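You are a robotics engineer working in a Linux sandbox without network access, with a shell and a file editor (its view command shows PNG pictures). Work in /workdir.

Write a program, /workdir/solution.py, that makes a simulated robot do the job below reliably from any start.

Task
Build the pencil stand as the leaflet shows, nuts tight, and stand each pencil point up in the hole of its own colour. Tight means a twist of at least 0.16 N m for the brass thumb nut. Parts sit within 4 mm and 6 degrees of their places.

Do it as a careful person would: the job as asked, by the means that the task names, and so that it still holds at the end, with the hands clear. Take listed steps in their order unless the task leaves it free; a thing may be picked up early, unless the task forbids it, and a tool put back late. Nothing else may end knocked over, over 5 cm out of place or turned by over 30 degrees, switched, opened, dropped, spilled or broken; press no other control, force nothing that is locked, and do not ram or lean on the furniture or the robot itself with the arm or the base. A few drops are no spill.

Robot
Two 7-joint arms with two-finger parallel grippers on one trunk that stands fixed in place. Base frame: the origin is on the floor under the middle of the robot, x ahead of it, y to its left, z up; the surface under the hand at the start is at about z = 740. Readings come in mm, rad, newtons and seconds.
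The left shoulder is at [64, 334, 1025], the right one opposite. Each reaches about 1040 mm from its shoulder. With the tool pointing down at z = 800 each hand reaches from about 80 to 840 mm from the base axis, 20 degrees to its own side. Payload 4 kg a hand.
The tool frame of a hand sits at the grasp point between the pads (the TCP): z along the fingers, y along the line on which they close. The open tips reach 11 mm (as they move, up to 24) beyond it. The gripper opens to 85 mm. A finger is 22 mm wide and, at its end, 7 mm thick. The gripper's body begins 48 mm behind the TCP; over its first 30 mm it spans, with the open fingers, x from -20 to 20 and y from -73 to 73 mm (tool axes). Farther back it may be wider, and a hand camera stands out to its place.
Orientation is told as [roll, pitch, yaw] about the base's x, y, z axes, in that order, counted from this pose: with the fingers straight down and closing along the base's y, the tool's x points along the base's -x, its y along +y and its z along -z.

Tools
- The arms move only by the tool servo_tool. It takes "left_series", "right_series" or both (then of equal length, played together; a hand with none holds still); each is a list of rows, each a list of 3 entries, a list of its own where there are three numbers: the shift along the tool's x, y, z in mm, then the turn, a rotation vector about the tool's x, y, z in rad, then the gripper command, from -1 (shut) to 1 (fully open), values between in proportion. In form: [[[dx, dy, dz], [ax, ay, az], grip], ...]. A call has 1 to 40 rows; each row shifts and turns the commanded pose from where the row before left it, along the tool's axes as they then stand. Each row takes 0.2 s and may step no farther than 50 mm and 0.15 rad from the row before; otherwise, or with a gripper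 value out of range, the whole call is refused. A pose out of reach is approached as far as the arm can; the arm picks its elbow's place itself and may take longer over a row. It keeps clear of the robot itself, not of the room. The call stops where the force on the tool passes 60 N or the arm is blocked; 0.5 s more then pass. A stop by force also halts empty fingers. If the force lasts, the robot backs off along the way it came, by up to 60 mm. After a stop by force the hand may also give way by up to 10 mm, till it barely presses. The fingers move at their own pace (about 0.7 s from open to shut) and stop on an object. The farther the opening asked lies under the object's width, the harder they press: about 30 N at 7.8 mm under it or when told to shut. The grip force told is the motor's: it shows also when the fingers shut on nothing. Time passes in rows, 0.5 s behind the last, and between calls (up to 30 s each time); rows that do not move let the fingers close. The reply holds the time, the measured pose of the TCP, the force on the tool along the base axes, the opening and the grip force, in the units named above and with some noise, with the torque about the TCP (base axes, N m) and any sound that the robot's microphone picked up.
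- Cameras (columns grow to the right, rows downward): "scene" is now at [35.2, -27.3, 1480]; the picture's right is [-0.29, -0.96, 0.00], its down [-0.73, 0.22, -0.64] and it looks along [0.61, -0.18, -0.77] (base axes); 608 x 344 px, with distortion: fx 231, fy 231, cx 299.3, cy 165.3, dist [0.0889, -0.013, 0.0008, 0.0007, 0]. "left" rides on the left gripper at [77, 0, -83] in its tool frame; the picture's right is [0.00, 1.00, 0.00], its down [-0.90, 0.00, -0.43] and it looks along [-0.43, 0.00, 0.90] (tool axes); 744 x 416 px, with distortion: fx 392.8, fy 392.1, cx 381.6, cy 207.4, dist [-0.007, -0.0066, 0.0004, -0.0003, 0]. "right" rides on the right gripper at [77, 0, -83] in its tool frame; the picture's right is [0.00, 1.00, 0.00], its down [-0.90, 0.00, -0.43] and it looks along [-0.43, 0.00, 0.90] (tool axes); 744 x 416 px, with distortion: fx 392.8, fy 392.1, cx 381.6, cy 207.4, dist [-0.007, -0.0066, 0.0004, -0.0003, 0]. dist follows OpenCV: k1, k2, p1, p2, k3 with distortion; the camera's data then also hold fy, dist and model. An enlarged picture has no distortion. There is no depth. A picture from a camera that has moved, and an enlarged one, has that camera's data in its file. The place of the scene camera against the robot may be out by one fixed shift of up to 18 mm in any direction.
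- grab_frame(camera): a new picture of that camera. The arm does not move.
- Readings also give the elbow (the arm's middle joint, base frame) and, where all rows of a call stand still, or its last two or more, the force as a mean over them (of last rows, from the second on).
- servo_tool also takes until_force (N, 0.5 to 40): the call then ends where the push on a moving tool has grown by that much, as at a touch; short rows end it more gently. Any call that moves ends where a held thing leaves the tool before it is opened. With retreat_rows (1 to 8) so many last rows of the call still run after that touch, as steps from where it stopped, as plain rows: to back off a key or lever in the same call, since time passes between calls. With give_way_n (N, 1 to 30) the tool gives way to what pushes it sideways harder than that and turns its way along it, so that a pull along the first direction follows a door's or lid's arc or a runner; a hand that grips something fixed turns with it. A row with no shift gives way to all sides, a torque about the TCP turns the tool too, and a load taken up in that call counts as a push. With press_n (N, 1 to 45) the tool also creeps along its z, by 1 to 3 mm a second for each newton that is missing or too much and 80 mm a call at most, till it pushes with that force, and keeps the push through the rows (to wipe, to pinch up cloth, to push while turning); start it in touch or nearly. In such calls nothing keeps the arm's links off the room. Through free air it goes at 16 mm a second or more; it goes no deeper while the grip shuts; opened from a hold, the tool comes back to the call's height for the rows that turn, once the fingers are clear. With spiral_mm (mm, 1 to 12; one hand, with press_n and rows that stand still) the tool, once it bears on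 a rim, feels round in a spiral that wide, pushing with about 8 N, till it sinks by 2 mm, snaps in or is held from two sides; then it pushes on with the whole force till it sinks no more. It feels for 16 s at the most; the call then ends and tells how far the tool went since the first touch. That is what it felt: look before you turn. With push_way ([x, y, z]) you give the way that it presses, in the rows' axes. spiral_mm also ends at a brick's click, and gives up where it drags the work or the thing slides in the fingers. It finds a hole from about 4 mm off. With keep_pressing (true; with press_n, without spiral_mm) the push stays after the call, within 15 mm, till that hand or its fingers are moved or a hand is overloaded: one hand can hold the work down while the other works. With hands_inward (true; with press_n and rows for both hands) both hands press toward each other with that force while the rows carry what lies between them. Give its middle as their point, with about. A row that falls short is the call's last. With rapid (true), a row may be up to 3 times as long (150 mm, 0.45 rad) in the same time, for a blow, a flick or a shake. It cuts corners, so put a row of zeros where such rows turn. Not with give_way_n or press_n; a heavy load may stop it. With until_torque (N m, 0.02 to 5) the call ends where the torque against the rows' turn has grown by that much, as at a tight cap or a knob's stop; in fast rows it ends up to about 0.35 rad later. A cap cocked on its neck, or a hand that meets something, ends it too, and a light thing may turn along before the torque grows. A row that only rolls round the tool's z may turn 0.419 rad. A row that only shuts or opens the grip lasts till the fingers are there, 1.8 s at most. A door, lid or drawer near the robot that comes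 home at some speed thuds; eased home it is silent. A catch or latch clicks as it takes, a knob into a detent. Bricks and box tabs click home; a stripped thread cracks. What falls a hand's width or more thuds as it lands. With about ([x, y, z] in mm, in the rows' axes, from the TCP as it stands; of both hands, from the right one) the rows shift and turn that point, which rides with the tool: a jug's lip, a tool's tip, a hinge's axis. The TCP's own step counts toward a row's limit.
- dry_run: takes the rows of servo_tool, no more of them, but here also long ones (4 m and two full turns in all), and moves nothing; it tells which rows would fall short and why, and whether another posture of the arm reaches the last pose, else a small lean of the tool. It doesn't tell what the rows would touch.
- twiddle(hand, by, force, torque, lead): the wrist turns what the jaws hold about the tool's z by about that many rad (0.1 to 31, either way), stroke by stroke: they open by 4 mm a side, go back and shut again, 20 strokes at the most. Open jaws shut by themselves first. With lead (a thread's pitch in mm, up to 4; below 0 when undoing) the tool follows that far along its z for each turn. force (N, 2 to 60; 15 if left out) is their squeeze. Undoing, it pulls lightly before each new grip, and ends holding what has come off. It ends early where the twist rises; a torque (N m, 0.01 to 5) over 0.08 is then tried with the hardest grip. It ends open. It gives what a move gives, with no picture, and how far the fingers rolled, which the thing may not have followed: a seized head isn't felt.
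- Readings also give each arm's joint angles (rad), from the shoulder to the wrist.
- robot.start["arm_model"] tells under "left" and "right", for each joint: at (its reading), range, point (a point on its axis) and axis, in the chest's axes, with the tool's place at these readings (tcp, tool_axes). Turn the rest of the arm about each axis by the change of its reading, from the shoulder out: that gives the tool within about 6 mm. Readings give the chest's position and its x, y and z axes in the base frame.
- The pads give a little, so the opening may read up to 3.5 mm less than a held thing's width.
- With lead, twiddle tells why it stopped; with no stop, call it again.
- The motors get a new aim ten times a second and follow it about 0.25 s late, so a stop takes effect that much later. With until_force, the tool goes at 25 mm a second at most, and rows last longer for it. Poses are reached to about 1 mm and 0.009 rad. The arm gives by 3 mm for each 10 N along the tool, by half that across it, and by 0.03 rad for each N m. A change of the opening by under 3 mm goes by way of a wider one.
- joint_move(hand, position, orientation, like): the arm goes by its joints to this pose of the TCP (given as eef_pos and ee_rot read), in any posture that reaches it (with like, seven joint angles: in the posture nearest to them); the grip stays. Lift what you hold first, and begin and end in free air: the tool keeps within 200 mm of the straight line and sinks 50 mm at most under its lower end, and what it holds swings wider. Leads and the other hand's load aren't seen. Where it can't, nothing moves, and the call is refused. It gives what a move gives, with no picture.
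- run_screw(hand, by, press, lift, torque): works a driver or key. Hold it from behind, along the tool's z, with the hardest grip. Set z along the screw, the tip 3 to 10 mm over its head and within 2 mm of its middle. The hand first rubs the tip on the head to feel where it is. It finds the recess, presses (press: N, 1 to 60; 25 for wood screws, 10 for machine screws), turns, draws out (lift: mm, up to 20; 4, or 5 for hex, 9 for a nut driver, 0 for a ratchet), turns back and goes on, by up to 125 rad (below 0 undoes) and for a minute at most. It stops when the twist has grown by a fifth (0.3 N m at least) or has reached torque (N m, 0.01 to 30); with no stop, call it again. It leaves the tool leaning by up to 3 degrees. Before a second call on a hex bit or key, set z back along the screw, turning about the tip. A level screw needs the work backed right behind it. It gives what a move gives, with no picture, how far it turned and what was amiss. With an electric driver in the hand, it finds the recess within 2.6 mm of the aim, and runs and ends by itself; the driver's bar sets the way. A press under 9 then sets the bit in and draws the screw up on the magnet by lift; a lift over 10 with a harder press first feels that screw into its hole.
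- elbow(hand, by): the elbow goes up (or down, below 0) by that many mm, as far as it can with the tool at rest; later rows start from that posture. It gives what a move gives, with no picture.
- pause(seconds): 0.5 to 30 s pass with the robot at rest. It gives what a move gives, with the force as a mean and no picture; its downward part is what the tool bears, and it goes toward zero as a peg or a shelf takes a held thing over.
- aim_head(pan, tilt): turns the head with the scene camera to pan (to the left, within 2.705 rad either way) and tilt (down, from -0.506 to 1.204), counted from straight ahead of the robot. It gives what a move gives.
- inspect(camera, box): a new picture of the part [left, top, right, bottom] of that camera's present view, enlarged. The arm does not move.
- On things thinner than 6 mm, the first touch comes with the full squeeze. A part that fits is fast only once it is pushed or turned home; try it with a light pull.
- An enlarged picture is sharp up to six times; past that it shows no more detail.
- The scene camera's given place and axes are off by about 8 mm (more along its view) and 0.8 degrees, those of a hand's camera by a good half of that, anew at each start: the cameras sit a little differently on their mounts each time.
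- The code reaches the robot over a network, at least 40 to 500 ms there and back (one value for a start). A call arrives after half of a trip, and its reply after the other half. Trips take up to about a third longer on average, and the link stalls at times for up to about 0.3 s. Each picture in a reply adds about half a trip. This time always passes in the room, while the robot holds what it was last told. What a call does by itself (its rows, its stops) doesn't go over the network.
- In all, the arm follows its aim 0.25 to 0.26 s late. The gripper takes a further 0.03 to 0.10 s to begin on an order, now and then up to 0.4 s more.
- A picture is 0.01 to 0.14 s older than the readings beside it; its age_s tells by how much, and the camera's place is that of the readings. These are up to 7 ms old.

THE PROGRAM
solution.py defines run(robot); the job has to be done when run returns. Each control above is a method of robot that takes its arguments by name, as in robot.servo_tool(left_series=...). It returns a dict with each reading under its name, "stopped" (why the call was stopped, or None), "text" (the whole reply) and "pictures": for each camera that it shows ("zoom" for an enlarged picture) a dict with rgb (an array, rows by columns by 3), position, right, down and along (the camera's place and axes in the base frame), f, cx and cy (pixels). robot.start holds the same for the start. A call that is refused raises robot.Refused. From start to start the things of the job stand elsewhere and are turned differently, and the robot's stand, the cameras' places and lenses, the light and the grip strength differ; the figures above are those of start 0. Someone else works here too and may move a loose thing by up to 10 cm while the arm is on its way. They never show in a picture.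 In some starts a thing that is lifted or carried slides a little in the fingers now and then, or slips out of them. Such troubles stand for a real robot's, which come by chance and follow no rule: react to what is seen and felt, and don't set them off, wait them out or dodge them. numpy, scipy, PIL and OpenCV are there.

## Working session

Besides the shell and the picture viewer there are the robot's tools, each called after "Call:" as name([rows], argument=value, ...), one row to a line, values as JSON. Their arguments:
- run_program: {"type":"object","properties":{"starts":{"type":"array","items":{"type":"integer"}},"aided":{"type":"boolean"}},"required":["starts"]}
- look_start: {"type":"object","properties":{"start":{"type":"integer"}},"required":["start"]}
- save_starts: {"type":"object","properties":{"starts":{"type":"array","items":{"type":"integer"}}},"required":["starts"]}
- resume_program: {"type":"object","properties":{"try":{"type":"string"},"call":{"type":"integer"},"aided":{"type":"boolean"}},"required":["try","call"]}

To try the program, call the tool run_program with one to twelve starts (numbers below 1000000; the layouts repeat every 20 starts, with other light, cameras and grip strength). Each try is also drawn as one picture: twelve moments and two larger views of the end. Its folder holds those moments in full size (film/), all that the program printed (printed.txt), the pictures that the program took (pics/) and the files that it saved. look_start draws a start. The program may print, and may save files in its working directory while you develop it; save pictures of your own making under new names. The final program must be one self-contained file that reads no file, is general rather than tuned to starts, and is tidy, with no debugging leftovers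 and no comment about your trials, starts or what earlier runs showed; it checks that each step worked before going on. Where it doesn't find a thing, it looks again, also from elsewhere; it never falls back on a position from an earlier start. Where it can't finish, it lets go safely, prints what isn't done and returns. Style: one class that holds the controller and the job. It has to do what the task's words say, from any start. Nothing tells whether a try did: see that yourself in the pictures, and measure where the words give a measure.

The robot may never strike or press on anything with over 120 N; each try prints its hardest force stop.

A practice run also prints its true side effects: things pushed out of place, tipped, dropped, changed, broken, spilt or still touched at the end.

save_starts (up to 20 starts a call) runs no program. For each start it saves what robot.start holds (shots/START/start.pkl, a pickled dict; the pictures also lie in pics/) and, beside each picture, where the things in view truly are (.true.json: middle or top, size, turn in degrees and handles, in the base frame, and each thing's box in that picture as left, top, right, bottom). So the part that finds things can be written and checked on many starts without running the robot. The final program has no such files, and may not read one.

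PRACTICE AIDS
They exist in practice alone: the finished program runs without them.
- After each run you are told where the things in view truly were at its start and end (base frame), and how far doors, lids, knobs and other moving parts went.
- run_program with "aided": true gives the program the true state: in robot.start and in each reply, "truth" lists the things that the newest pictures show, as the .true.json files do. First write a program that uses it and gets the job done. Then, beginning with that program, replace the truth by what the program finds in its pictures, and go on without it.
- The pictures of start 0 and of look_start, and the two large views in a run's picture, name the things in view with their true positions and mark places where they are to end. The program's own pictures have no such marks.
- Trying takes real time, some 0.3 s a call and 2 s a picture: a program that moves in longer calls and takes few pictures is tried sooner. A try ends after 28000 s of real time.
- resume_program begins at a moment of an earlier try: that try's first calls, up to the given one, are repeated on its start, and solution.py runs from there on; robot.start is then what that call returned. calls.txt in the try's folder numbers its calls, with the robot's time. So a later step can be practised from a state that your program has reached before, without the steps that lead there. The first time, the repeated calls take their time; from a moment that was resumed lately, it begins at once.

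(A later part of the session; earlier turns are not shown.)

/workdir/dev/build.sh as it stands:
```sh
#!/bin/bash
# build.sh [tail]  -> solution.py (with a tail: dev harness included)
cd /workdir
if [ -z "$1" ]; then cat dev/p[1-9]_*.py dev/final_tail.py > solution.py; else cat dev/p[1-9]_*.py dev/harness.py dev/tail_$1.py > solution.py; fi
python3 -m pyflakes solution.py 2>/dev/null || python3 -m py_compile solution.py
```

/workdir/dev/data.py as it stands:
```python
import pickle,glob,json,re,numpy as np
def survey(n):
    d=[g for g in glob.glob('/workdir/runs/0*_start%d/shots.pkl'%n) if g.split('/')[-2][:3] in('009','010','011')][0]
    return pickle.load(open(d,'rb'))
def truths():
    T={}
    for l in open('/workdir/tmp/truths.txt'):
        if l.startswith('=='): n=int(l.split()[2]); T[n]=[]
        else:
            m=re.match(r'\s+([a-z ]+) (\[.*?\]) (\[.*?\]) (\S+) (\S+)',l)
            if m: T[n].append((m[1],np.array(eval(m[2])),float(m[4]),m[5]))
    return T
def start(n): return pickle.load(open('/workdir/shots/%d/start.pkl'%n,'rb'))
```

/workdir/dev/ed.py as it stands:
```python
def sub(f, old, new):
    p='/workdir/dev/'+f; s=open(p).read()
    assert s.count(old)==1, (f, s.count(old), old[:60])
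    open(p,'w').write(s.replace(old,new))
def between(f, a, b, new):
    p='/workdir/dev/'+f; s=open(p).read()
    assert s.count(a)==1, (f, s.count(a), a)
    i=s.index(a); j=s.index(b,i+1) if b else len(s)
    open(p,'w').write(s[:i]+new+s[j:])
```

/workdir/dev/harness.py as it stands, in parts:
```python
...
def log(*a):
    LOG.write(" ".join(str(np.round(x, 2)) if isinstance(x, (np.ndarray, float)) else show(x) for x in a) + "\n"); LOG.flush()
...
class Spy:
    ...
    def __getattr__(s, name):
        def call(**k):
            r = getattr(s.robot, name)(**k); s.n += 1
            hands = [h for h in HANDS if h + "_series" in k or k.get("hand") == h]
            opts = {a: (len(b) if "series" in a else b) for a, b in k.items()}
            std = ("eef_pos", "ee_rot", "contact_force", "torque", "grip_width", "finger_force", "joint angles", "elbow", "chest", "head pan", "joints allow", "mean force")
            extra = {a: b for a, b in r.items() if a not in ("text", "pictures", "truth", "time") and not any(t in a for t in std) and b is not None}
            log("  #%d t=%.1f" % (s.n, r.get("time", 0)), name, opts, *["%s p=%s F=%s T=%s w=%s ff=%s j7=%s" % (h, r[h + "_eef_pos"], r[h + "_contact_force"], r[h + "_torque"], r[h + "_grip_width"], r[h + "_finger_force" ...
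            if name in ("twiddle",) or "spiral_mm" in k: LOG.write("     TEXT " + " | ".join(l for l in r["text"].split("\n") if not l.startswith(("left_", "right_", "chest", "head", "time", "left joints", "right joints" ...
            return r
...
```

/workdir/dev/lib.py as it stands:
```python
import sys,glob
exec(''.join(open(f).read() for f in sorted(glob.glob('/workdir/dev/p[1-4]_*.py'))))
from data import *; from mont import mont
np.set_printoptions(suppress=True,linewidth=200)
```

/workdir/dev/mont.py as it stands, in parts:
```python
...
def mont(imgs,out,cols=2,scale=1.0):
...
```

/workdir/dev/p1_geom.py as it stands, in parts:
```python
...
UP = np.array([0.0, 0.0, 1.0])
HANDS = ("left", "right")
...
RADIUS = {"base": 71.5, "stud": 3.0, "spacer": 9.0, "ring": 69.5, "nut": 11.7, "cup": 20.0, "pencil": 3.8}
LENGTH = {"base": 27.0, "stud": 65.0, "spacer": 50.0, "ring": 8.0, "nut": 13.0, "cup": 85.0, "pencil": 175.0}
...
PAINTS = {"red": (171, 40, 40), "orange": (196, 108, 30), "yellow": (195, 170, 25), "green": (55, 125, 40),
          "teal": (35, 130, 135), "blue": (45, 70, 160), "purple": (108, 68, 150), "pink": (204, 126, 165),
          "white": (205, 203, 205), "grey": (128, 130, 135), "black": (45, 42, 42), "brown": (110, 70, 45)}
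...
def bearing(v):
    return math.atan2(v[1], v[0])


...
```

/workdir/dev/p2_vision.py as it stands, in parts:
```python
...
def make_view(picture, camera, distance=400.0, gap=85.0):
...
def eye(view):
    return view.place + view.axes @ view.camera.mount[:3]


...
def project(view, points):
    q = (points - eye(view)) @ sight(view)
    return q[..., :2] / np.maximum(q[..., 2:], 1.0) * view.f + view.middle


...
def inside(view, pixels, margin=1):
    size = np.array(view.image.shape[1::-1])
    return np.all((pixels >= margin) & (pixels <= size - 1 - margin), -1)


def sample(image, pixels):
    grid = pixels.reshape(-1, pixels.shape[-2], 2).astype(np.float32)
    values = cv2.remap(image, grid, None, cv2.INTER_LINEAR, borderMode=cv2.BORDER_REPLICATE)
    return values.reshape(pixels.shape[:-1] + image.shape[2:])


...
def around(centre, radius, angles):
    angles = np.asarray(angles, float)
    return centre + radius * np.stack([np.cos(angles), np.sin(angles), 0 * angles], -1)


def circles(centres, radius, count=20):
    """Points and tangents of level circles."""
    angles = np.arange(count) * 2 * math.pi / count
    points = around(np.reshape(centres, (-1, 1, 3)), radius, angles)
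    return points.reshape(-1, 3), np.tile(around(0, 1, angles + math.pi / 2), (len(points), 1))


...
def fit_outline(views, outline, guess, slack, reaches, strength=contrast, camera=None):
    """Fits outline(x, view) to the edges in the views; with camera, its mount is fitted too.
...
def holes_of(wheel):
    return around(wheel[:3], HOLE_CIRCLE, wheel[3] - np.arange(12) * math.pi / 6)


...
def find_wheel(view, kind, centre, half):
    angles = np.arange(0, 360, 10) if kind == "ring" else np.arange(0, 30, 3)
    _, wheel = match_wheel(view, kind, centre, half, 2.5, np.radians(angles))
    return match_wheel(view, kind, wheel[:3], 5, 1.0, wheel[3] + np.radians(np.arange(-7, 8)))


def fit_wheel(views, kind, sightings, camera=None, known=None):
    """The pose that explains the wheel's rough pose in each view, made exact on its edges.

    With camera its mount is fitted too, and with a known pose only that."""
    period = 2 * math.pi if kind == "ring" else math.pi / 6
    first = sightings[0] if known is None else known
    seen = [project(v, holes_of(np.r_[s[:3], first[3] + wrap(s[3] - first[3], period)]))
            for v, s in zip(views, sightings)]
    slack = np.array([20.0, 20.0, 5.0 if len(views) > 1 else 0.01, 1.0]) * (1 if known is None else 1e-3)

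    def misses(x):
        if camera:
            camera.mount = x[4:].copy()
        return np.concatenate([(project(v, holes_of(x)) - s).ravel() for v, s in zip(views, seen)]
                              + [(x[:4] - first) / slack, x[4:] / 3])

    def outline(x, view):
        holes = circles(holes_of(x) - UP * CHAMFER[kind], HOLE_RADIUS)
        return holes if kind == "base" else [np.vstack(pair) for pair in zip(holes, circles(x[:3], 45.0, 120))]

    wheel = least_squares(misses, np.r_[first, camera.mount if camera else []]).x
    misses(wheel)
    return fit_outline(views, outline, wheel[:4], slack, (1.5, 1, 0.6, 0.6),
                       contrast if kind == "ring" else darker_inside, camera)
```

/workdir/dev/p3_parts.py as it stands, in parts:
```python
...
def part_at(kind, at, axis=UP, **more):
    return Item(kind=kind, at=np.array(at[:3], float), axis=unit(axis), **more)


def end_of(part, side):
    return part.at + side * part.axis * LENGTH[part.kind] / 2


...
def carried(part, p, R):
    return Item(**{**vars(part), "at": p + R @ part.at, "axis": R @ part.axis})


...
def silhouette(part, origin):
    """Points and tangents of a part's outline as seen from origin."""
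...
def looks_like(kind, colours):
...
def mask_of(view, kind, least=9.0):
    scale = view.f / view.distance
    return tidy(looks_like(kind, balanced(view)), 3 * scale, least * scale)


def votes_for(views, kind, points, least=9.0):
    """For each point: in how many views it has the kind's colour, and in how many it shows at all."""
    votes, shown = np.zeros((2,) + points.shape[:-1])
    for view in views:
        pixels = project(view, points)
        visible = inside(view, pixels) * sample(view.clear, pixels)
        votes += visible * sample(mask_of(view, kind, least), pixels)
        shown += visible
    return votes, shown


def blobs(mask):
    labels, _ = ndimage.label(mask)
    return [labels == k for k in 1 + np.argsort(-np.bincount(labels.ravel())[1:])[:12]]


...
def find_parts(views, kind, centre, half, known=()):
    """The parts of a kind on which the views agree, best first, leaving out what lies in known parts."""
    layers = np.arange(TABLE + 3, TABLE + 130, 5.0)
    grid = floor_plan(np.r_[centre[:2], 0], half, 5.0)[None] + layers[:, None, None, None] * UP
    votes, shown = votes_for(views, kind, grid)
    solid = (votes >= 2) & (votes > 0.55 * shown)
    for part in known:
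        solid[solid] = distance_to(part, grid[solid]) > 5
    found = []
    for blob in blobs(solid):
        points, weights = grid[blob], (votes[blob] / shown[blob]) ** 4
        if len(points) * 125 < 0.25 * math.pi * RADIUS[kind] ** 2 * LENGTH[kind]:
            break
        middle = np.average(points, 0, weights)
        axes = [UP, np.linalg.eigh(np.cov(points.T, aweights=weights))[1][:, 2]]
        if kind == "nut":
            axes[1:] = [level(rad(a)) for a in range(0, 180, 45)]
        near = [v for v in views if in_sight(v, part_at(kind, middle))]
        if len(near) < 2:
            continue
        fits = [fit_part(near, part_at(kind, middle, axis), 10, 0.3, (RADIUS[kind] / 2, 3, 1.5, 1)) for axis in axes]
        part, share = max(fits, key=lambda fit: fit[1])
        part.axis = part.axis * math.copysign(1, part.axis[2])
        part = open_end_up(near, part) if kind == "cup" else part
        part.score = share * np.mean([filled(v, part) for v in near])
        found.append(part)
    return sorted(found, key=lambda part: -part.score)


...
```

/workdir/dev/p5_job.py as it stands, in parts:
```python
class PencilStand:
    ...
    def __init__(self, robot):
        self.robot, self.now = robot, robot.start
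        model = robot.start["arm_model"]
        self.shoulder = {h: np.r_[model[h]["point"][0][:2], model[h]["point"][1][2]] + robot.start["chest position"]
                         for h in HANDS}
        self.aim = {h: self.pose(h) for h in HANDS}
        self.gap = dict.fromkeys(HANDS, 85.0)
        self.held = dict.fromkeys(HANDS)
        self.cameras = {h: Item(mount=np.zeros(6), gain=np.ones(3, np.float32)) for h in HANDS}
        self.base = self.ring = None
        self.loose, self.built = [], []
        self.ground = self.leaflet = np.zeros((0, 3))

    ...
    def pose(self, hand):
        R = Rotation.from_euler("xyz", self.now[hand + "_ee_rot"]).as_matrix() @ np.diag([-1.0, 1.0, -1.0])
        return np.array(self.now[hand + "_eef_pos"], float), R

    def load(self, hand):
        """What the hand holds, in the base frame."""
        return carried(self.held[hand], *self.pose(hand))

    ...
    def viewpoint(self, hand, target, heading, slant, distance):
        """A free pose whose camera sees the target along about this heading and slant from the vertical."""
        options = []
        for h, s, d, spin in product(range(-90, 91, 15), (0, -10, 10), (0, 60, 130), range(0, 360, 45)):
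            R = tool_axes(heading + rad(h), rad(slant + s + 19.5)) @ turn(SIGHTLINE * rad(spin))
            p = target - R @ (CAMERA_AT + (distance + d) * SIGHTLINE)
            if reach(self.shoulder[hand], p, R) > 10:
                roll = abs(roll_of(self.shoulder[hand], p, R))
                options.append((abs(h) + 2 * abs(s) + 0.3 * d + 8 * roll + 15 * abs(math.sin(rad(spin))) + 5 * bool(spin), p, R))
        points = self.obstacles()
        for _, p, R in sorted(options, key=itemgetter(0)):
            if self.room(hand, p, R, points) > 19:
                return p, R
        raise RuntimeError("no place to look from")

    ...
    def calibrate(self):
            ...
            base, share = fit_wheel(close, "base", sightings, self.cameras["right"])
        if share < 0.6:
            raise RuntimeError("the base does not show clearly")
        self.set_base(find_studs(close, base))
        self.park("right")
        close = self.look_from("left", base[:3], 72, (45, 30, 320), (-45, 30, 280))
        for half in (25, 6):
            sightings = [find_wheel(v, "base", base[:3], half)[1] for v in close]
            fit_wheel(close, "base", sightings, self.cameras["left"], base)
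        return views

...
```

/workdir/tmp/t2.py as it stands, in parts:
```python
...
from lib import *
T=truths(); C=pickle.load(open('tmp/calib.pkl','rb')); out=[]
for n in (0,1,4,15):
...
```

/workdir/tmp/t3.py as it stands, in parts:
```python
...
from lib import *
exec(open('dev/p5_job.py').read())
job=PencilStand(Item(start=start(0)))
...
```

View /workdir/tmp/m.png

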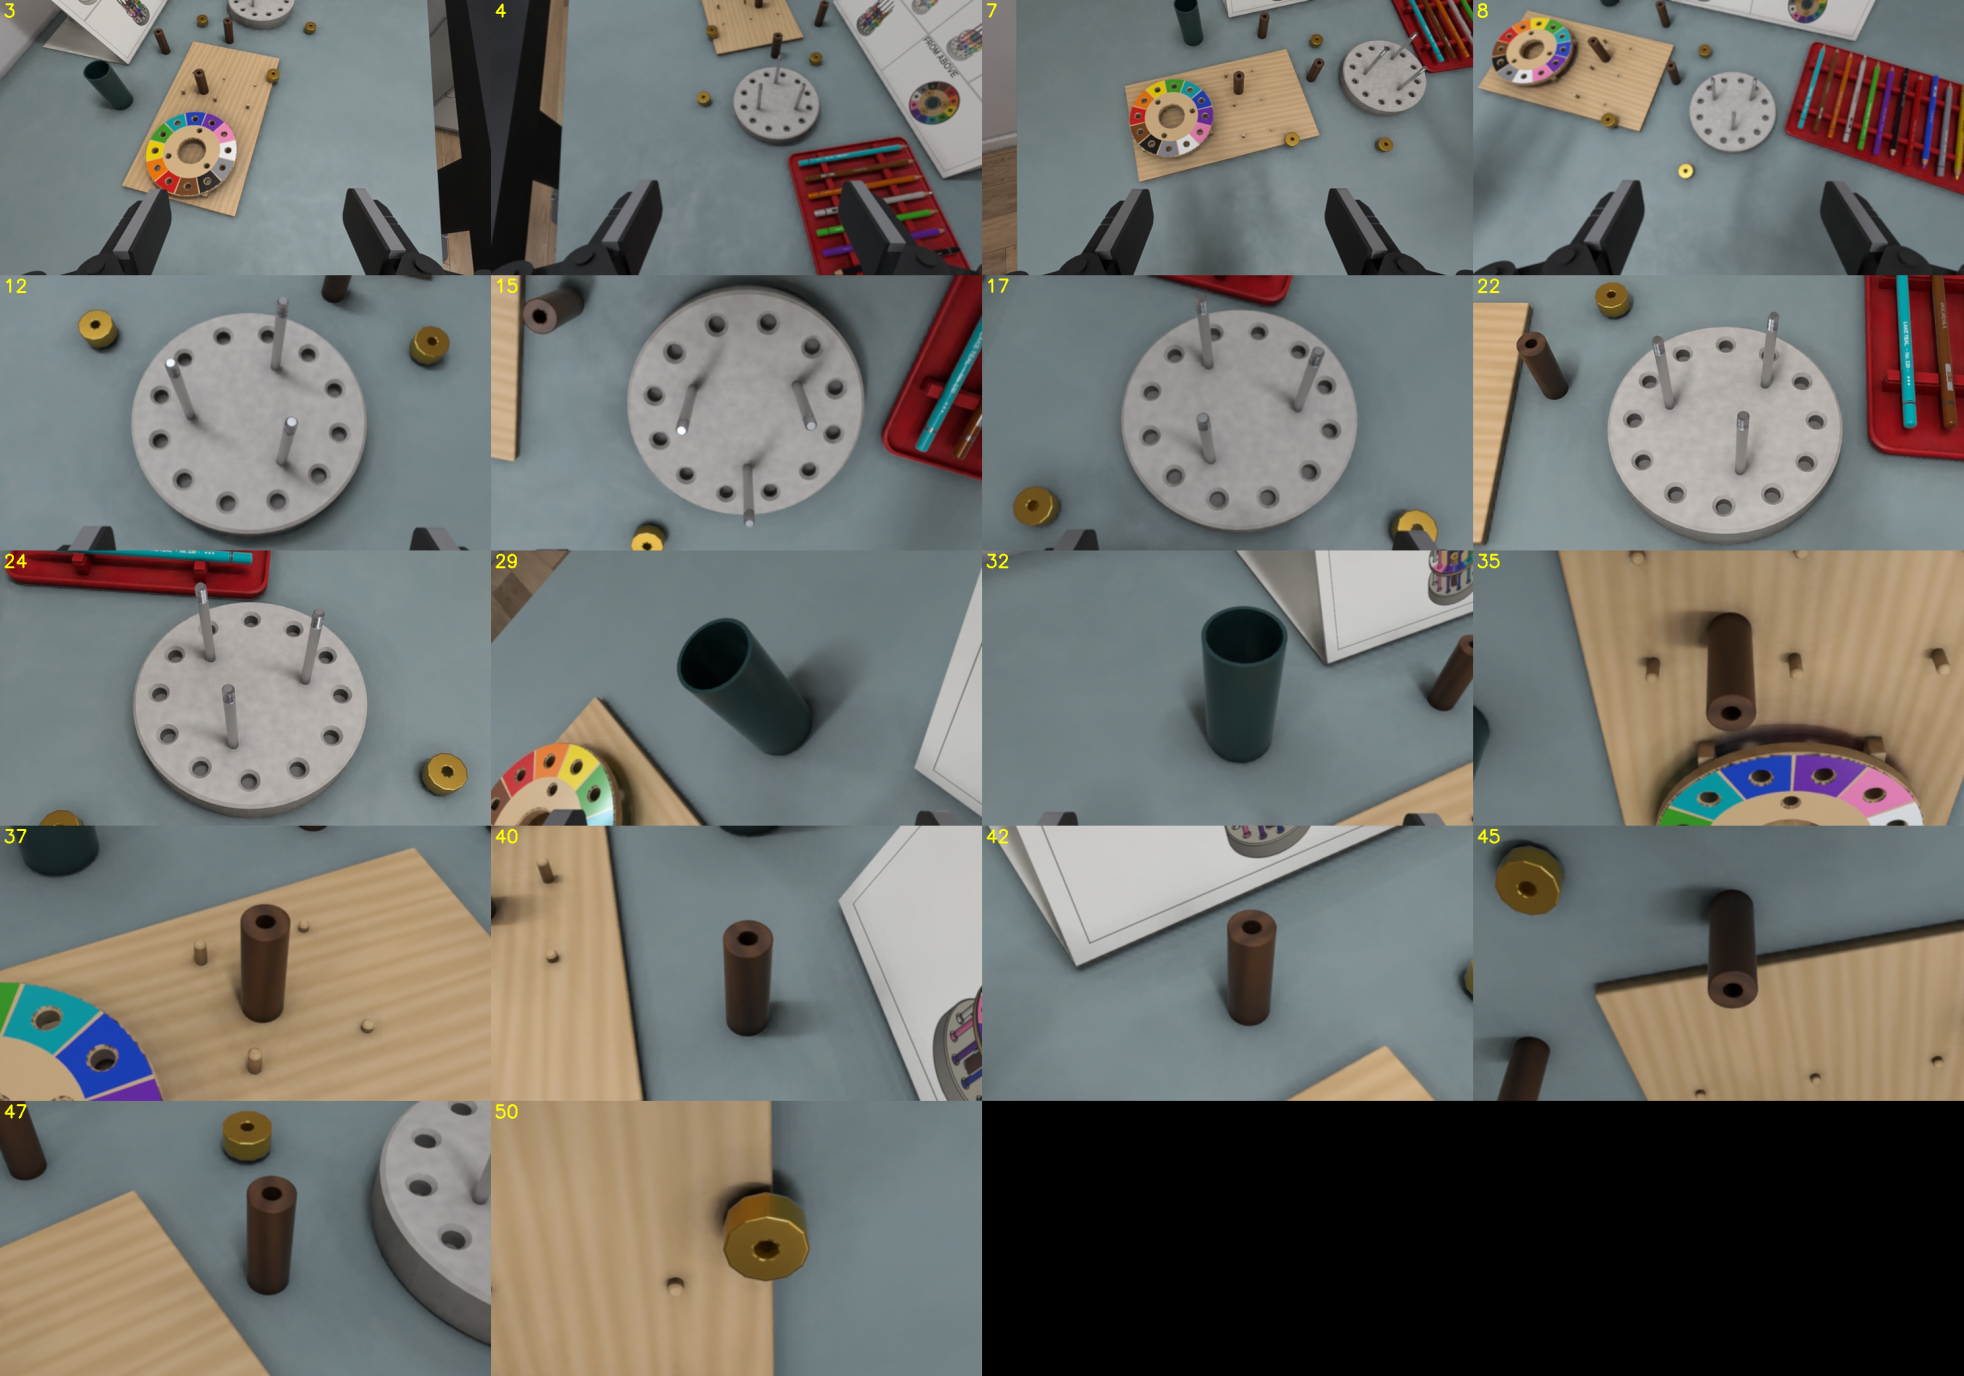

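```bash
cd /workdir; cat >> dev/data.py <<'E'
import cv2
def runpics(run):
    """call number -> picture dict (with cam)"""
    L=[(int(m[1]),m[2]) for m in re.finditer(r"#(\d+) t=\S+ inspect \{'camera': '(\w+)'",open(run+'/log.txt').read())]
    fs=sorted(glob.glob(run+'/pics/*_zoom.json'),key=lambda f:int(f.split('/')[-1].split('_')[0]))
    fs=fs[len(fs)-len(L):] if len(fs)>len(L) else fs
    class Lazy(dict):
        def __missing__(s,k):
            if k=='rgb': return cv2.imread(s['file'])[...,::-1].copy()
            raise KeyError(k)
    return {n:Lazy(json.load(open(f)),cam=c,file=f[:-4]+'png') for (n,c),f in zip(L,fs)}
def state(run): return pickle.load(open(run+'/state.pkl','rb'))
E
cat > dev/pm.py <<'E'
import sys,cv2
sys.path.insert(0,'/workdir/dev'); from mont import mont; from data import runpics
# pm.py run calls(a-b,c,..) cols scale : montage of the run's pictures (by call number)
P=runpics(sys.argv[1]); out=[]
for part in sys.argv[2].split(','):
    a,b=(part.split('-')*2)[:2]
    for n in P:
        if int(a)<=n<=int(b):
            im=P[n]['rgb']; cv2.putText(im,str(n),(5,25),0,.9,(255,255,0),2); out.append(im)
mont(out,'/workdir/tmp/m.png',int(sys.argv[3]),float(sys.argv[4]))
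E
cat > tmp/t4.py <<'E'
import sys,time; sys.path.insert(0,'dev')
from lib import *
C=pickle.load(open('tmp/calib.pkl','rb')); T=truths()
# right camera: 3 zoom views + 2 wide + tray; free f scale, R, principal point
res=[]
for n in range(0,18):
    S=survey(n); cams,b,g=C[n]; cam=cams['right']
    V=[make_view(S[i],cam) for i in (4,5,6,1)]
    f0=[v.f for v in V]; m0=[v.middle for v in V]
    def outline(x,v):
        k=[w is v for w in V].index(True); v.f=f0[k]*(1+x[5]/1000)
        return circles(around(x[:3]-2*UP,x[4],x[3]-np.arange(12)*math.pi/6),x[6])
    x,q=fit_outline(V,outline,np.r_[b,56,0,4.65],[20,20,20,1,3,30,1],(1,.6,.6,.6),darker_inside,cam)
    B=[t for t in T[n] if 'base' in t[0]][0]
    res.append(np.r_[x[:2]-B[1][:2],x[2],x[4:],q,cam.mount]); print(n,res[-1].round(2))
print(np.mean(res,0).round(2),np.std(res,0).round(2))
E
python3 tmp/t4.py; python3 - <<'E'
import pickle
for n in (0,3,7,12):
    s=pickle.load(open('/workdir/shots/%d/start.pkl'%n,'rb'))
    print({k:v for k,v in s['pictures']['right'].items() if k in('f','fy','cx','cy')},{k:v for k,v in s['pictures']['left'].items() if k in('f','fy','cx','cy')})
E
```

```text
0 [ -0.3    0.93 767.03  55.96   4.13   4.64   0.88  -3.12   1.24  -3.56  -2.24  -3.44  -3.53]
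1 [ -0.48  -0.62 766.56  55.99  -3.79   4.69   0.84   0.57  -5.4    7.22   2.19  -0.48   4.56]
2 [  0.67   0.38 767.07  55.63   9.31   4.67   0.9    2.44   0.51  -1.02   5.01   6.33   0.84]
3 [ -0.76   0.22 767.21  55.94   4.55   4.71   0.88   1.69  -4.43   4.47  -0.82  -5.55 -12.54]
4 [ -1.61   0.65 767.23  56.07   3.91   4.71   0.9    3.11   2.65   3.54  -9.77   7.22   2.07]
5 [ -0.29   0.88 766.9   56.25   0.16   4.75   0.88  -1.33   4.88   1.56   2.29   4.76   2.5 ]
6 [ -1.03  -0.56 766.86  56.19   3.     4.67   0.89   0.18   4.12  -2.5   -6.42  -0.19  -2.82]
7 [  0.05  -0.32 767.17  56.65  -7.05   4.79   0.84  -0.99   1.57   0.6    1.56  -0.06  15.17]
8 [ -0.52  -0.26 767.19  56.59  -4.17   4.76   0.86   4.29   2.34   2.93   0.59  11.05   5.54]
9 [  0.29  -0.63 767.12  56.12   2.84   4.7    0.86  -0.11   5.75  -5.53  -5.47   8.79   7.45]
10 [  0.55   0.18 766.99  56.04   0.18   4.72   0.86  -3.1    2.92  -4.08   7.28  -1.11  15.47]
11 [ -0.16  -1.19 766.87  56.16   2.11   4.74   0.85   0.63  -1.27  10.04   1.    -3.1  -11.67]
12 [ -0.56   0.7  768.36  56.31  -0.63   4.71   0.86  -3.73   2.37  -5.79   0.13  -4.78   4.2 ]
13 [  0.37  -0.38 766.4   56.28   2.89   4.69   0.87  -2.04   2.7    6.46  -6.86  10.56   2.05]
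14 [  0.82   0.21 766.44  56.02   3.55   4.72   0.89  -0.33   2.21   1.31  -2.59   4.23   0.8 ]
15 [  0.04   0.1  767.27  56.29  -5.28   4.74   0.8   -0.59  -0.38   0.3    1.98   9.17   6.08]
16 [ -0.18  -1.17 766.93  56.54  -5.11   4.71   0.87   2.9   -1.91  -1.85   2.93   8.87   2.72]
17 [  0.47  -1.29 767.64  56.24   0.31   4.74   0.9    0.52  -1.03   7.51   0.9    9.98   0.58]
[ -0.15  -0.12 767.07  56.18   0.61   4.71   0.87   0.05   1.05   1.2   -0.46   3.46   2.19] [0.61 0.68 0.43 0.24 4.16 0.03 0.03 2.2  2.91 4.56 4.27 5.62 7.  ]
{'f': 392.8, 'cx': 381.6, 'cy': 207.4, 'fy': 392.1} {'f': 392.8, 'cx': 381.6, 'cy': 207.4, 'fy': 392.1}
{'f': 392.8, 'cx': 381.6, 'cy': 207.4, 'fy': 392.1} {'f': 392.8, 'cx': 381.6, 'cy': 207.4, 'fy': 392.1}
{'f': 392.8, 'cx': 381.6, 'cy': 207.4, 'fy': 392.1} {'f': 392.8, 'cx': 381.6, 'cy': 207.4, 'fy': 392.1}
{'f': 392.8, 'cx': 381.6, 'cy': 207.4, 'fy': 392.1} {'f': 392.8, 'cx': 381.6, 'cy': 207.4, 'fy': 392.1}
```

```bash
cd /workdir; cat > tmp/t5.py <<'E'
import sys,time; sys.path.insert(0,'dev')
from lib import *
run='runs/013_start0'; P=runpics(run); st=state(run); cams=st['cameras']; print(cams)
def V(*ns,d=250): return [make_view(P[n],cams[P[n]['cam']],d) for n in ns]
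for ns,kind,at in (((22,24),'cup',[795,99.3,783]),((26,28),'spacer',[655.6,45.2,774]),((30,32),'spacer',[765.9,-33.2,766]),((34,36),'spacer',[649.6,-93.3,766])):
    r0,l0=RADIUS[kind],LENGTH[kind]
    def outline(x,v):
        RADIUS[kind],LENGTH[kind]=x[3],x[4]; return silhouette(part_at(kind,x),eye(v))
    x,q=fit_outline(V(*ns),outline,np.r_[at,r0,l0],[5]*5,(1.5,1,.6,.6)); print(kind,x.round(2),q,x[2]-x[4]/2,x[2]+x[4]/2)
    RADIUS[kind],LENGTH[kind]=r0,l0
b=st['base']
for s in ([20,20,.01,.001],[20,20,1,.01],[20,20,10,1]):
    cams['left'].mount[:]=0
    v=V(17,19)
    sg=[find_wheel(w,'base',b[:3],25)[1] for w in v]
    fit_wheel(v,'base',sg,cams['left'],b)
    x,q=fit_outline(v,lambda x,w:circles(holes_of(x)-2*UP,4.7),b,s,(1.5,1,.6,.6),darker_inside,cams['left']); print((x-b).round(3),q,cams['left'].mount.round(1))
    for kind in ('cup','spacer','nut'):
        print([(p.at.round(1),p.axis.round(2),round(p.score,2)) for p in find_parts(V(3,4,6,7,d=450),kind,[600,-130],(270,420),st['built']+st['loose'][:1])[:4]])
E
python3 tmp/t5.py
```

```text
{'left': namespace(mount=array([  3.9041217 ,   1.67427838,  -7.04449716,  16.13376102, -23.55710456,   2.05521766]), gain=array([0.9992911 , 0.99449456, 0.9999408 ], dtype=float32)), 'right': namespace(mount=array([-2.60561064,  1.05069824, -2.45380542, -2.77424914, -4.21534272, -7.98877804]), gain=array([1.0436343, 1.0249594, 1.0141056], dtype=float32))}
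cup [794.99  99.26 784.21  19.91  83.97] 0.9175634963154519 742.2251196368235 826.196665888497
spacer [655.56  45.1  774.42   8.83  49.83] 0.9371144482890689 749.5040040574561 799.3313102304987
spacer [765.8  -33.18 766.11   8.84  49.89] 0.9548128755824562 741.1696273936317 791.0589537907125
spacer [649.51 -93.35 766.29   8.81  49.94] 0.9527395854040908 741.3232503605601 791.2608427080373
[-0.077 -1.288 -0.     0.   ] 0.8768742809128708 [-0.7 -3.7 -7.6  0.1 -6.3  1.4]
[(array([796.1,  99.1, 783. ]), array([-0.03, -0.  ,  1.  ]), np.float64(0.65))]
[(array([655.2,  45.1, 775.2]), array([-0.01, -0.01,  1.  ]), np.float64(0.57)), (array([649.6, -92.8, 767.3]), array([-0.02,  0.01,  1.  ]), np.float64(0.38)), (array([764.8, -32. , 767.4]), array([-0.01,  0.  ,  1.  ]), np.float64(0.37)), (array([604.4, 221.4, 784.9]), array([-0.09, -0.11,  0.99]), np.float64(0.18))]
[(array([ 720.3, -127. ,  748.8]), array([-0.09, -0.  ,  1.  ]), np.float64(0.48)), (array([ 495.4, -164.3,  748.5]), array([ 0.04, -0.99,  0.11]), np.float64(0.41)), (array([541.7, -15.7, 756.9]), array([ 0.08, -0.99,  0.06]), np.float64(0.38)), (array([675.3, 183.6, 783. ]), array([-1.  , -0.03,  0.02]), np.float64(0.28))]
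[-0.095 -1.27  -0.129  0.002] 0.878947006145024 [-0.4 -3.6 -7.5  0.  -7.  -0.3]
[(array([796.2,  99.5, 782.7]), array([-0.02, -0.  ,  1.  ]), np.float64(0.65))]
[(array([655.3,  45.3, 774.9]), array([-0.01, -0.01,  1.  ]), np.float64(0.56)), (array([765.1, -31.7, 767. ]), array([-0.01,  0.  ,  1.  ]), np.float64(0.37)), (array([649.9, -92.6, 767.1]), array([-0.02,  0.02,  1.  ]), np.float64(0.36)), (array([604.2, 221.6, 785.2]), array([-0.09, -0.11,  0.99]), np.float64(0.18))]
[(array([ 720.6, -126.7,  748.6]), array([-0.1 ,  0.  ,  0.99]), np.float64(0.44)), (array([ 495.2, -162.7,  750.6]), array([-0.03, -0.08,  1.  ]), np.float64(0.41)), (array([542.1, -16.3, 757.4]), array([0.69, 0.69, 0.23]), np.float64(0.38)), (array([694.9, 191.2, 748.7]), array([ 0.02, -0.99,  0.17]), np.float64(0.23))]
[-0.114 -1.261 -2.68   0.004] 0.8747696627476939 [-0.2 -2.6 -5.2  0.  -7.7 -1.9]
[(array([796.1, 100. , 780.1]), array([-0.02, -0.  ,  1.  ]), np.float64(0.59))]
[(array([655.3,  45.6, 773.3]), array([-0.02,  0.  ,  1.  ]), np.float64(0.61)), (array([649.9, -92.1, 765.3]), array([-0.03,  0.01,  1.  ]), np.float64(0.38)), (array([765.2, -31.1, 765.7]), array([-0.02, -0.01,  1.  ]), np.float64(0.34)), (array([604.2, 220.9, 784.8]), array([-0.08, -0.12,  0.99]), np.float64(0.15))]
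[(array([ 720.8, -126.3,  746.6]), array([-0.08, -0.01,  1.  ]), np.float64(0.46)), (array([541.1, -14. , 756.2]), array([ 0.54, -0.82,  0.19]), np.float64(0.45)), (array([ 495.3, -162.5,  748.5]), array([-0.04, -0.12,  0.99]), np.float64(0.41)), (array([672.9, 183.6, 783.1]), array([-0.09,  0.08,  0.99]), np.float64(0.21))]
```

```bash
cd /workdir; python3 - <<'E'
import sys; sys.path.insert(0,'dev')
from ed import *
sub('p2_vision.py',"return view.place + view.axes @ view.camera.mount[:3]","return view.place + view.camera.bias + view.axes @ view.camera.mount[:3]")
sub('p2_vision.py',"and with a known pose only that.","and a known pose then gives the height and the angle.")
sub('p2_vision.py',"slack = np.array([20.0, 20.0, 5.0 if len(views) > 1 else 0.01, 1.0]) * (1 if known is None else 1e-3)","slack = [20.0, 20.0, 5.0 if len(views) > 1 and known is None else 0.01, 1.0 if known is None else 0.003]")
sub('p5_job.py',"Item(mount=np.zeros(6), gain","Item(mount=np.zeros(6), bias=np.zeros(3), gain")
sub('p5_job.py','''            fit_wheel(close, "base", sightings, self.cameras["left"], base)
''','''            seen, _ = fit_wheel(close, "base", sightings, self.cameras["left"], base)
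        self.cameras["left"].bias = base[:3] - seen[:3]
''')
sub('p5_job.py',"return np.array(self.now[hand + \"_eef_pos\"], float), R","return self.now[hand + \"_eef_pos\"] + self.cameras[hand].bias, R")
sub('p5_job.py','''        self.aim = {h: self.pose(h) for h in HANDS}
''','')
sub('p5_job.py','''        self.base = self.ring = None
''','''        self.aim = {h: self.pose(h) for h in HANDS}
        self.base = self.ring = None
''')
between('p3_parts.py','def votes_for','def blobs','''def votes_for(views, kind, points, least=9.0, hidden=()):
    """For each point: in how many views it has the kind's colour, and in how many it shows at all."""
    votes, shown = np.zeros((2,) + points.shape[:-1])
    for view in views:
        clear = view.clear.copy()
        for patch in hidden:
            cv2.fillConvexPoly(clear, cv2.convexHull(np.int32(project(view, patch))), 0)
        pixels = project(view, points)
        visible = inside(view, pixels) * sample(clear, pixels)
        votes += visible * sample(mask_of(view, kind, least), pixels)
        shown += visible
    return votes, shown


def lookalikes(kind, ring):
    """The ring's painted fields that could pass for a part of this kind."""
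    spread = np.radians([-19, 0, 19])
    return [np.vstack([around(end_of(ring, 1), r, bearing(ring.red) - k * math.pi / 6 + spread) for r in (41, 74)])
            for k, paint in enumerate(PAINTS.values()) if looks_like(kind, np.outer([0.6, 1], paint)).any()]


''')
sub('p3_parts.py','''    votes, shown = votes_for(views, kind, grid)
''','''    hidden = [patch for ring in known if ring.kind == "ring" for patch in lookalikes(kind, ring)]
    votes, shown = votes_for(views, kind, grid, hidden=hidden)
''')
sub('p3_parts.py','''    return Item(**{**vars(part), "at": p + R @ part.at, "axis": R @ part.axis})''','''    moved = Item(**{**vars(part), "at": p + R @ part.at, "axis": R @ part.axis})
    if part.kind == "ring":
        moved.red = R @ part.red
    return moved''')
sub('p5_job.py',"8 * roll + 15","8 * roll + 60 * (1 + R[2, 2]) * (distance < 400) + 15")
sub('harness.py','j7=%s" %','j=%s" %')
sub('harness.py','r[h + "_joint angles"][6])','np.round(r[h + "_joint angles"], 1).tolist())')
E
dev/build.sh survey
```

```text
(no output)
```

Call:
run_program(starts=[0,4,15])

```text
start 0: the program ran to its end; ended at 155 s after 48 calls; force stops 0; side effects: none; picture: runs/014_start0/film.png
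truly, at the start (base frame, mm): stone stand base middle [612.0, -211.0, 786.0], turned -90.0 degrees; walnut spacer middle [656.0, 45.0, 773.0], turned 45.0 degrees; walnut spacer middle [766.0, -34.0, 765.0], turned -28.0 degrees; walnut spacer middle [650.0, -94.0, 765.0], turned -180.0 degrees; colour wheel ring middle [630.0, 168.0, 764.0], turned -15.0 degrees; teal brush cup middle [796.0, 99.0, 782.0], turned 91.0 degrees; signal red pencil middle [681.0, -507.0, 760.0], turned 175.0 degrees; bright orange pencil middle [694.0, -383.0, 760.0], turned 175.0 degrees; canary yellow pencil middle [679.0, -582.0, 760.0], turned -5.0 degrees; meadow green pencil middle [688.0, -433.0, 760.0], turned 175.0 degrees; lake teal pencil middle [699.0, -333.0, 760.0], turned 175.0 degrees; true blue pencil middle [683.0, -533.0, 760.0], turned -5.0 degrees; royal purple pencil middle [686.0, -458.0, 760.0], turned 175.0 degrees; lotus pink pencil middle [675.0, -607.0, 760.0], turned 175.0 degrees; chalk white pencil middle [694.0, -408.0, 760.0], turned 175.0 degrees; mist grey pencil middle [677.0, -557.0, 760.0], turned 175.0 degrees
truly, at the end (base frame, mm): stone stand base middle [612.0, -211.0, 786.0], turned -90.0 degrees; walnut spacer middle [656.0, 45.0, 773.0], turned 45.0 degrees; walnut spacer middle [766.0, -34.0, 765.0], turned -28.0 degrees; walnut spacer middle [650.0, -94.0, 765.0], turned -180.0 degrees; colour wheel ring middle [630.0, 168.0, 764.0], turned -15.0 degrees; teal brush cup middle [796.0, 99.0, 782.0], turned 91.0 degrees; signal red pencil middle [681.0, -507.0, 760.0], turned 175.0 degrees; bright orange pencil middle [694.0, -383.0, 760.0], turned 175.0 degrees; canary yellow pencil middle [679.0, -582.0, 760.0], turned -5.0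 degrees; meadow green pencil middle [688.0, -433.0, 760.0], turned 175.0 degrees; lake teal pencil middle [699.0, -333.0, 760.0], turned 175.0 degrees; true blue pencil middle [683.0, -533.0, 760.0], turned -5.0 degrees; royal purple pencil middle [686.0, -458.0, 760.0], turned 175.0 degrees; lotus pink pencil middle [675.0, -607.0, 760.0], turned 175.0 degrees; chalk white pencil middle [694.0, -408.0, 760.0], turned 175.0 degrees; mist grey pencil middle [677.0, -557.0, 760.0], turned 175.0 degrees
8 153.9

start 4: the program ran to its end; ended at 151 s after 48 calls; force stops 0; side effects: none; picture: runs/014_start4/film.png
truly, at the start (base frame, mm): stone stand base middle [564.0, -196.0, 786.0], turned -83.0 degrees; walnut spacer middle [675.0, -59.0, 773.0], turned 15.0 degrees; walnut spacer middle [705.0, -132.0, 765.0], turned -97.0 degrees; walnut spacer middle [716.0, 135.0, 765.0], turned -48.0 degrees; colour wheel ring middle [588.0, 160.0, 764.0], turned -15.0 degrees; teal brush cup middle [730.0, 23.0, 760.0], turned 87.0 degrees; signal red pencil middle [589.0, -529.0, 760.0], turned 175.0 degrees; bright orange pencil middle [602.0, -404.0, 760.0], turned 175.0 degrees; canary yellow pencil middle [587.0, -604.0, 760.0], turned -5.0 degrees; meadow green pencil middle [596.0, -454.0, 760.0], turned 175.0 degrees; lake teal pencil middle [606.0, -355.0, 760.0], turned 175.0 degrees; true blue pencil middle [591.0, -554.0, 760.0], turned -5.0 degrees; royal purple pencil middle [594.0, -479.0, 760.0], turned 175.0 degrees; lotus pink pencil middle [583.0, -629.0, 760.0], turned 175.0 degrees; chalk white pencil middle [602.0, -430.0, 760.0], turned 175.0 degrees; mist grey pencil middle [585.0, -579.0, 760.0], turned 175.0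 degrees
truly, at the end (base frame, mm): stone stand base middle [564.0, -196.0, 786.0], turned -83.0 degrees; walnut spacer middle [675.0, -59.0, 773.0], turned 15.0 degrees; walnut spacer middle [705.0, -132.0, 765.0], turned -97.0 degrees; walnut spacer middle [716.0, 135.0, 765.0], turned -48.0 degrees; colour wheel ring middle [588.0, 160.0, 764.0], turned -15.0 degrees; teal brush cup middle [730.0, 23.0, 760.0], turned 87.0 degrees; signal red pencil middle [589.0, -529.0, 760.0], turned 175.0 degrees; bright orange pencil middle [602.0, -404.0, 760.0], turned 175.0 degrees; canary yellow pencil middle [587.0, -604.0, 760.0], turned -5.0 degrees; meadow green pencil middle [596.0, -454.0, 760.0], turned 175.0 degrees; lake teal pencil middle [606.0, -355.0, 760.0], turned 175.0 degrees; true blue pencil middle [591.0, -554.0, 760.0], turned -5.0 degrees; royal purple pencil middle [594.0, -479.0, 760.0], turned 175.0 degrees; lotus pink pencil middle [583.0, -629.0, 760.0], turned 175.0 degrees; chalk white pencil middle [602.0, -430.0, 760.0], turned 175.0 degrees; mist grey pencil middle [585.0, -579.0, 760.0], turned 175.0 degrees
8 150.4

start 15: the program ran to its end; ended at 143 s after 48 calls; force stops 0; side effects: none; picture: runs/014_start15/film.png
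truly, at the start (base frame, mm): stone stand base middle [670.0, -212.0, 786.0], turned 87.0 degrees; walnut spacer middle [458.0, -184.0, 765.0], turned 58.0 degrees; walnut spacer middle [455.0, -109.0, 765.0], turned 44.0 degrees; walnut spacer middle [451.0, -17.0, 765.0], turned -45.0 degrees; colour wheel ring middle [588.0, 160.0, 764.0], turned -15.0 degrees; teal brush cup middle [655.0, -117.0, 776.0], turned -49.0 degrees; signal red pencil middle [606.0, -532.0, 760.0], turned 174.0 degrees; bright orange pencil middle [621.0, -408.0, 760.0], turned 174.0 degrees; canary yellow pencil middle [603.0, -608.0, 760.0], turned -6.0 degrees; meadow green pencil middle [614.0, -458.0, 760.0], turned 174.0 degrees; lake teal pencil middle [626.0, -359.0, 760.0], turned 174.0 degrees; true blue pencil middle [608.0, -558.0, 760.0], turned -6.0 degrees; royal purple pencil middle [611.0, -483.0, 760.0], turned 174.0 degrees; lotus pink pencil middle [598.0, -632.0, 760.0], turned 174.0 degrees; chalk white pencil middle [621.0, -433.0, 760.0], turned 174.0 degrees; mist grey pencil middle [601.0, -582.0, 760.0], turned 174.0 degrees
truly, at the end (base frame, mm): stone stand base middle [670.0, -212.0, 786.0], turned 87.0 degrees; walnut spacer middle [458.0, -184.0, 765.0], turned 58.0 degrees; walnut spacer middle [455.0, -109.0, 765.0], turned 44.0 degrees; walnut spacer middle [451.0, -17.0, 765.0], turned -45.0 degrees; colour wheel ring middle [588.0, 160.0, 764.0], turned -15.0 degrees; teal brush cup middle [655.0, -117.0, 776.0], turned -49.0 degrees; signal red pencil middle [606.0, -532.0, 760.0], turned 174.0 degrees; bright orange pencil middle [621.0, -408.0, 760.0], turned 174.0 degrees; canary yellow pencil middle [603.0, -608.0, 760.0], turned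 -6.0 degrees; meadow green pencil middle [614.0, -458.0, 760.0], turned 174.0 degrees; lake teal pencil middle [626.0, -359.0, 760.0], turned 174.0 degrees; true blue pencil middle [608.0, -558.0, 760.0], turned -6.0 degrees; royal purple pencil middle [611.0, -483.0, 760.0], turned 174.0 degrees; lotus pink pencil middle [598.0, -632.0, 760.0], turned 174.0 degrees; chalk white pencil middle [621.0, -433.0, 760.0], turned 174.0 degrees; mist grey pencil middle [601.0, -582.0, 760.0], turned 174.0 degrees
the spacer is not where it was
8 142.8
```

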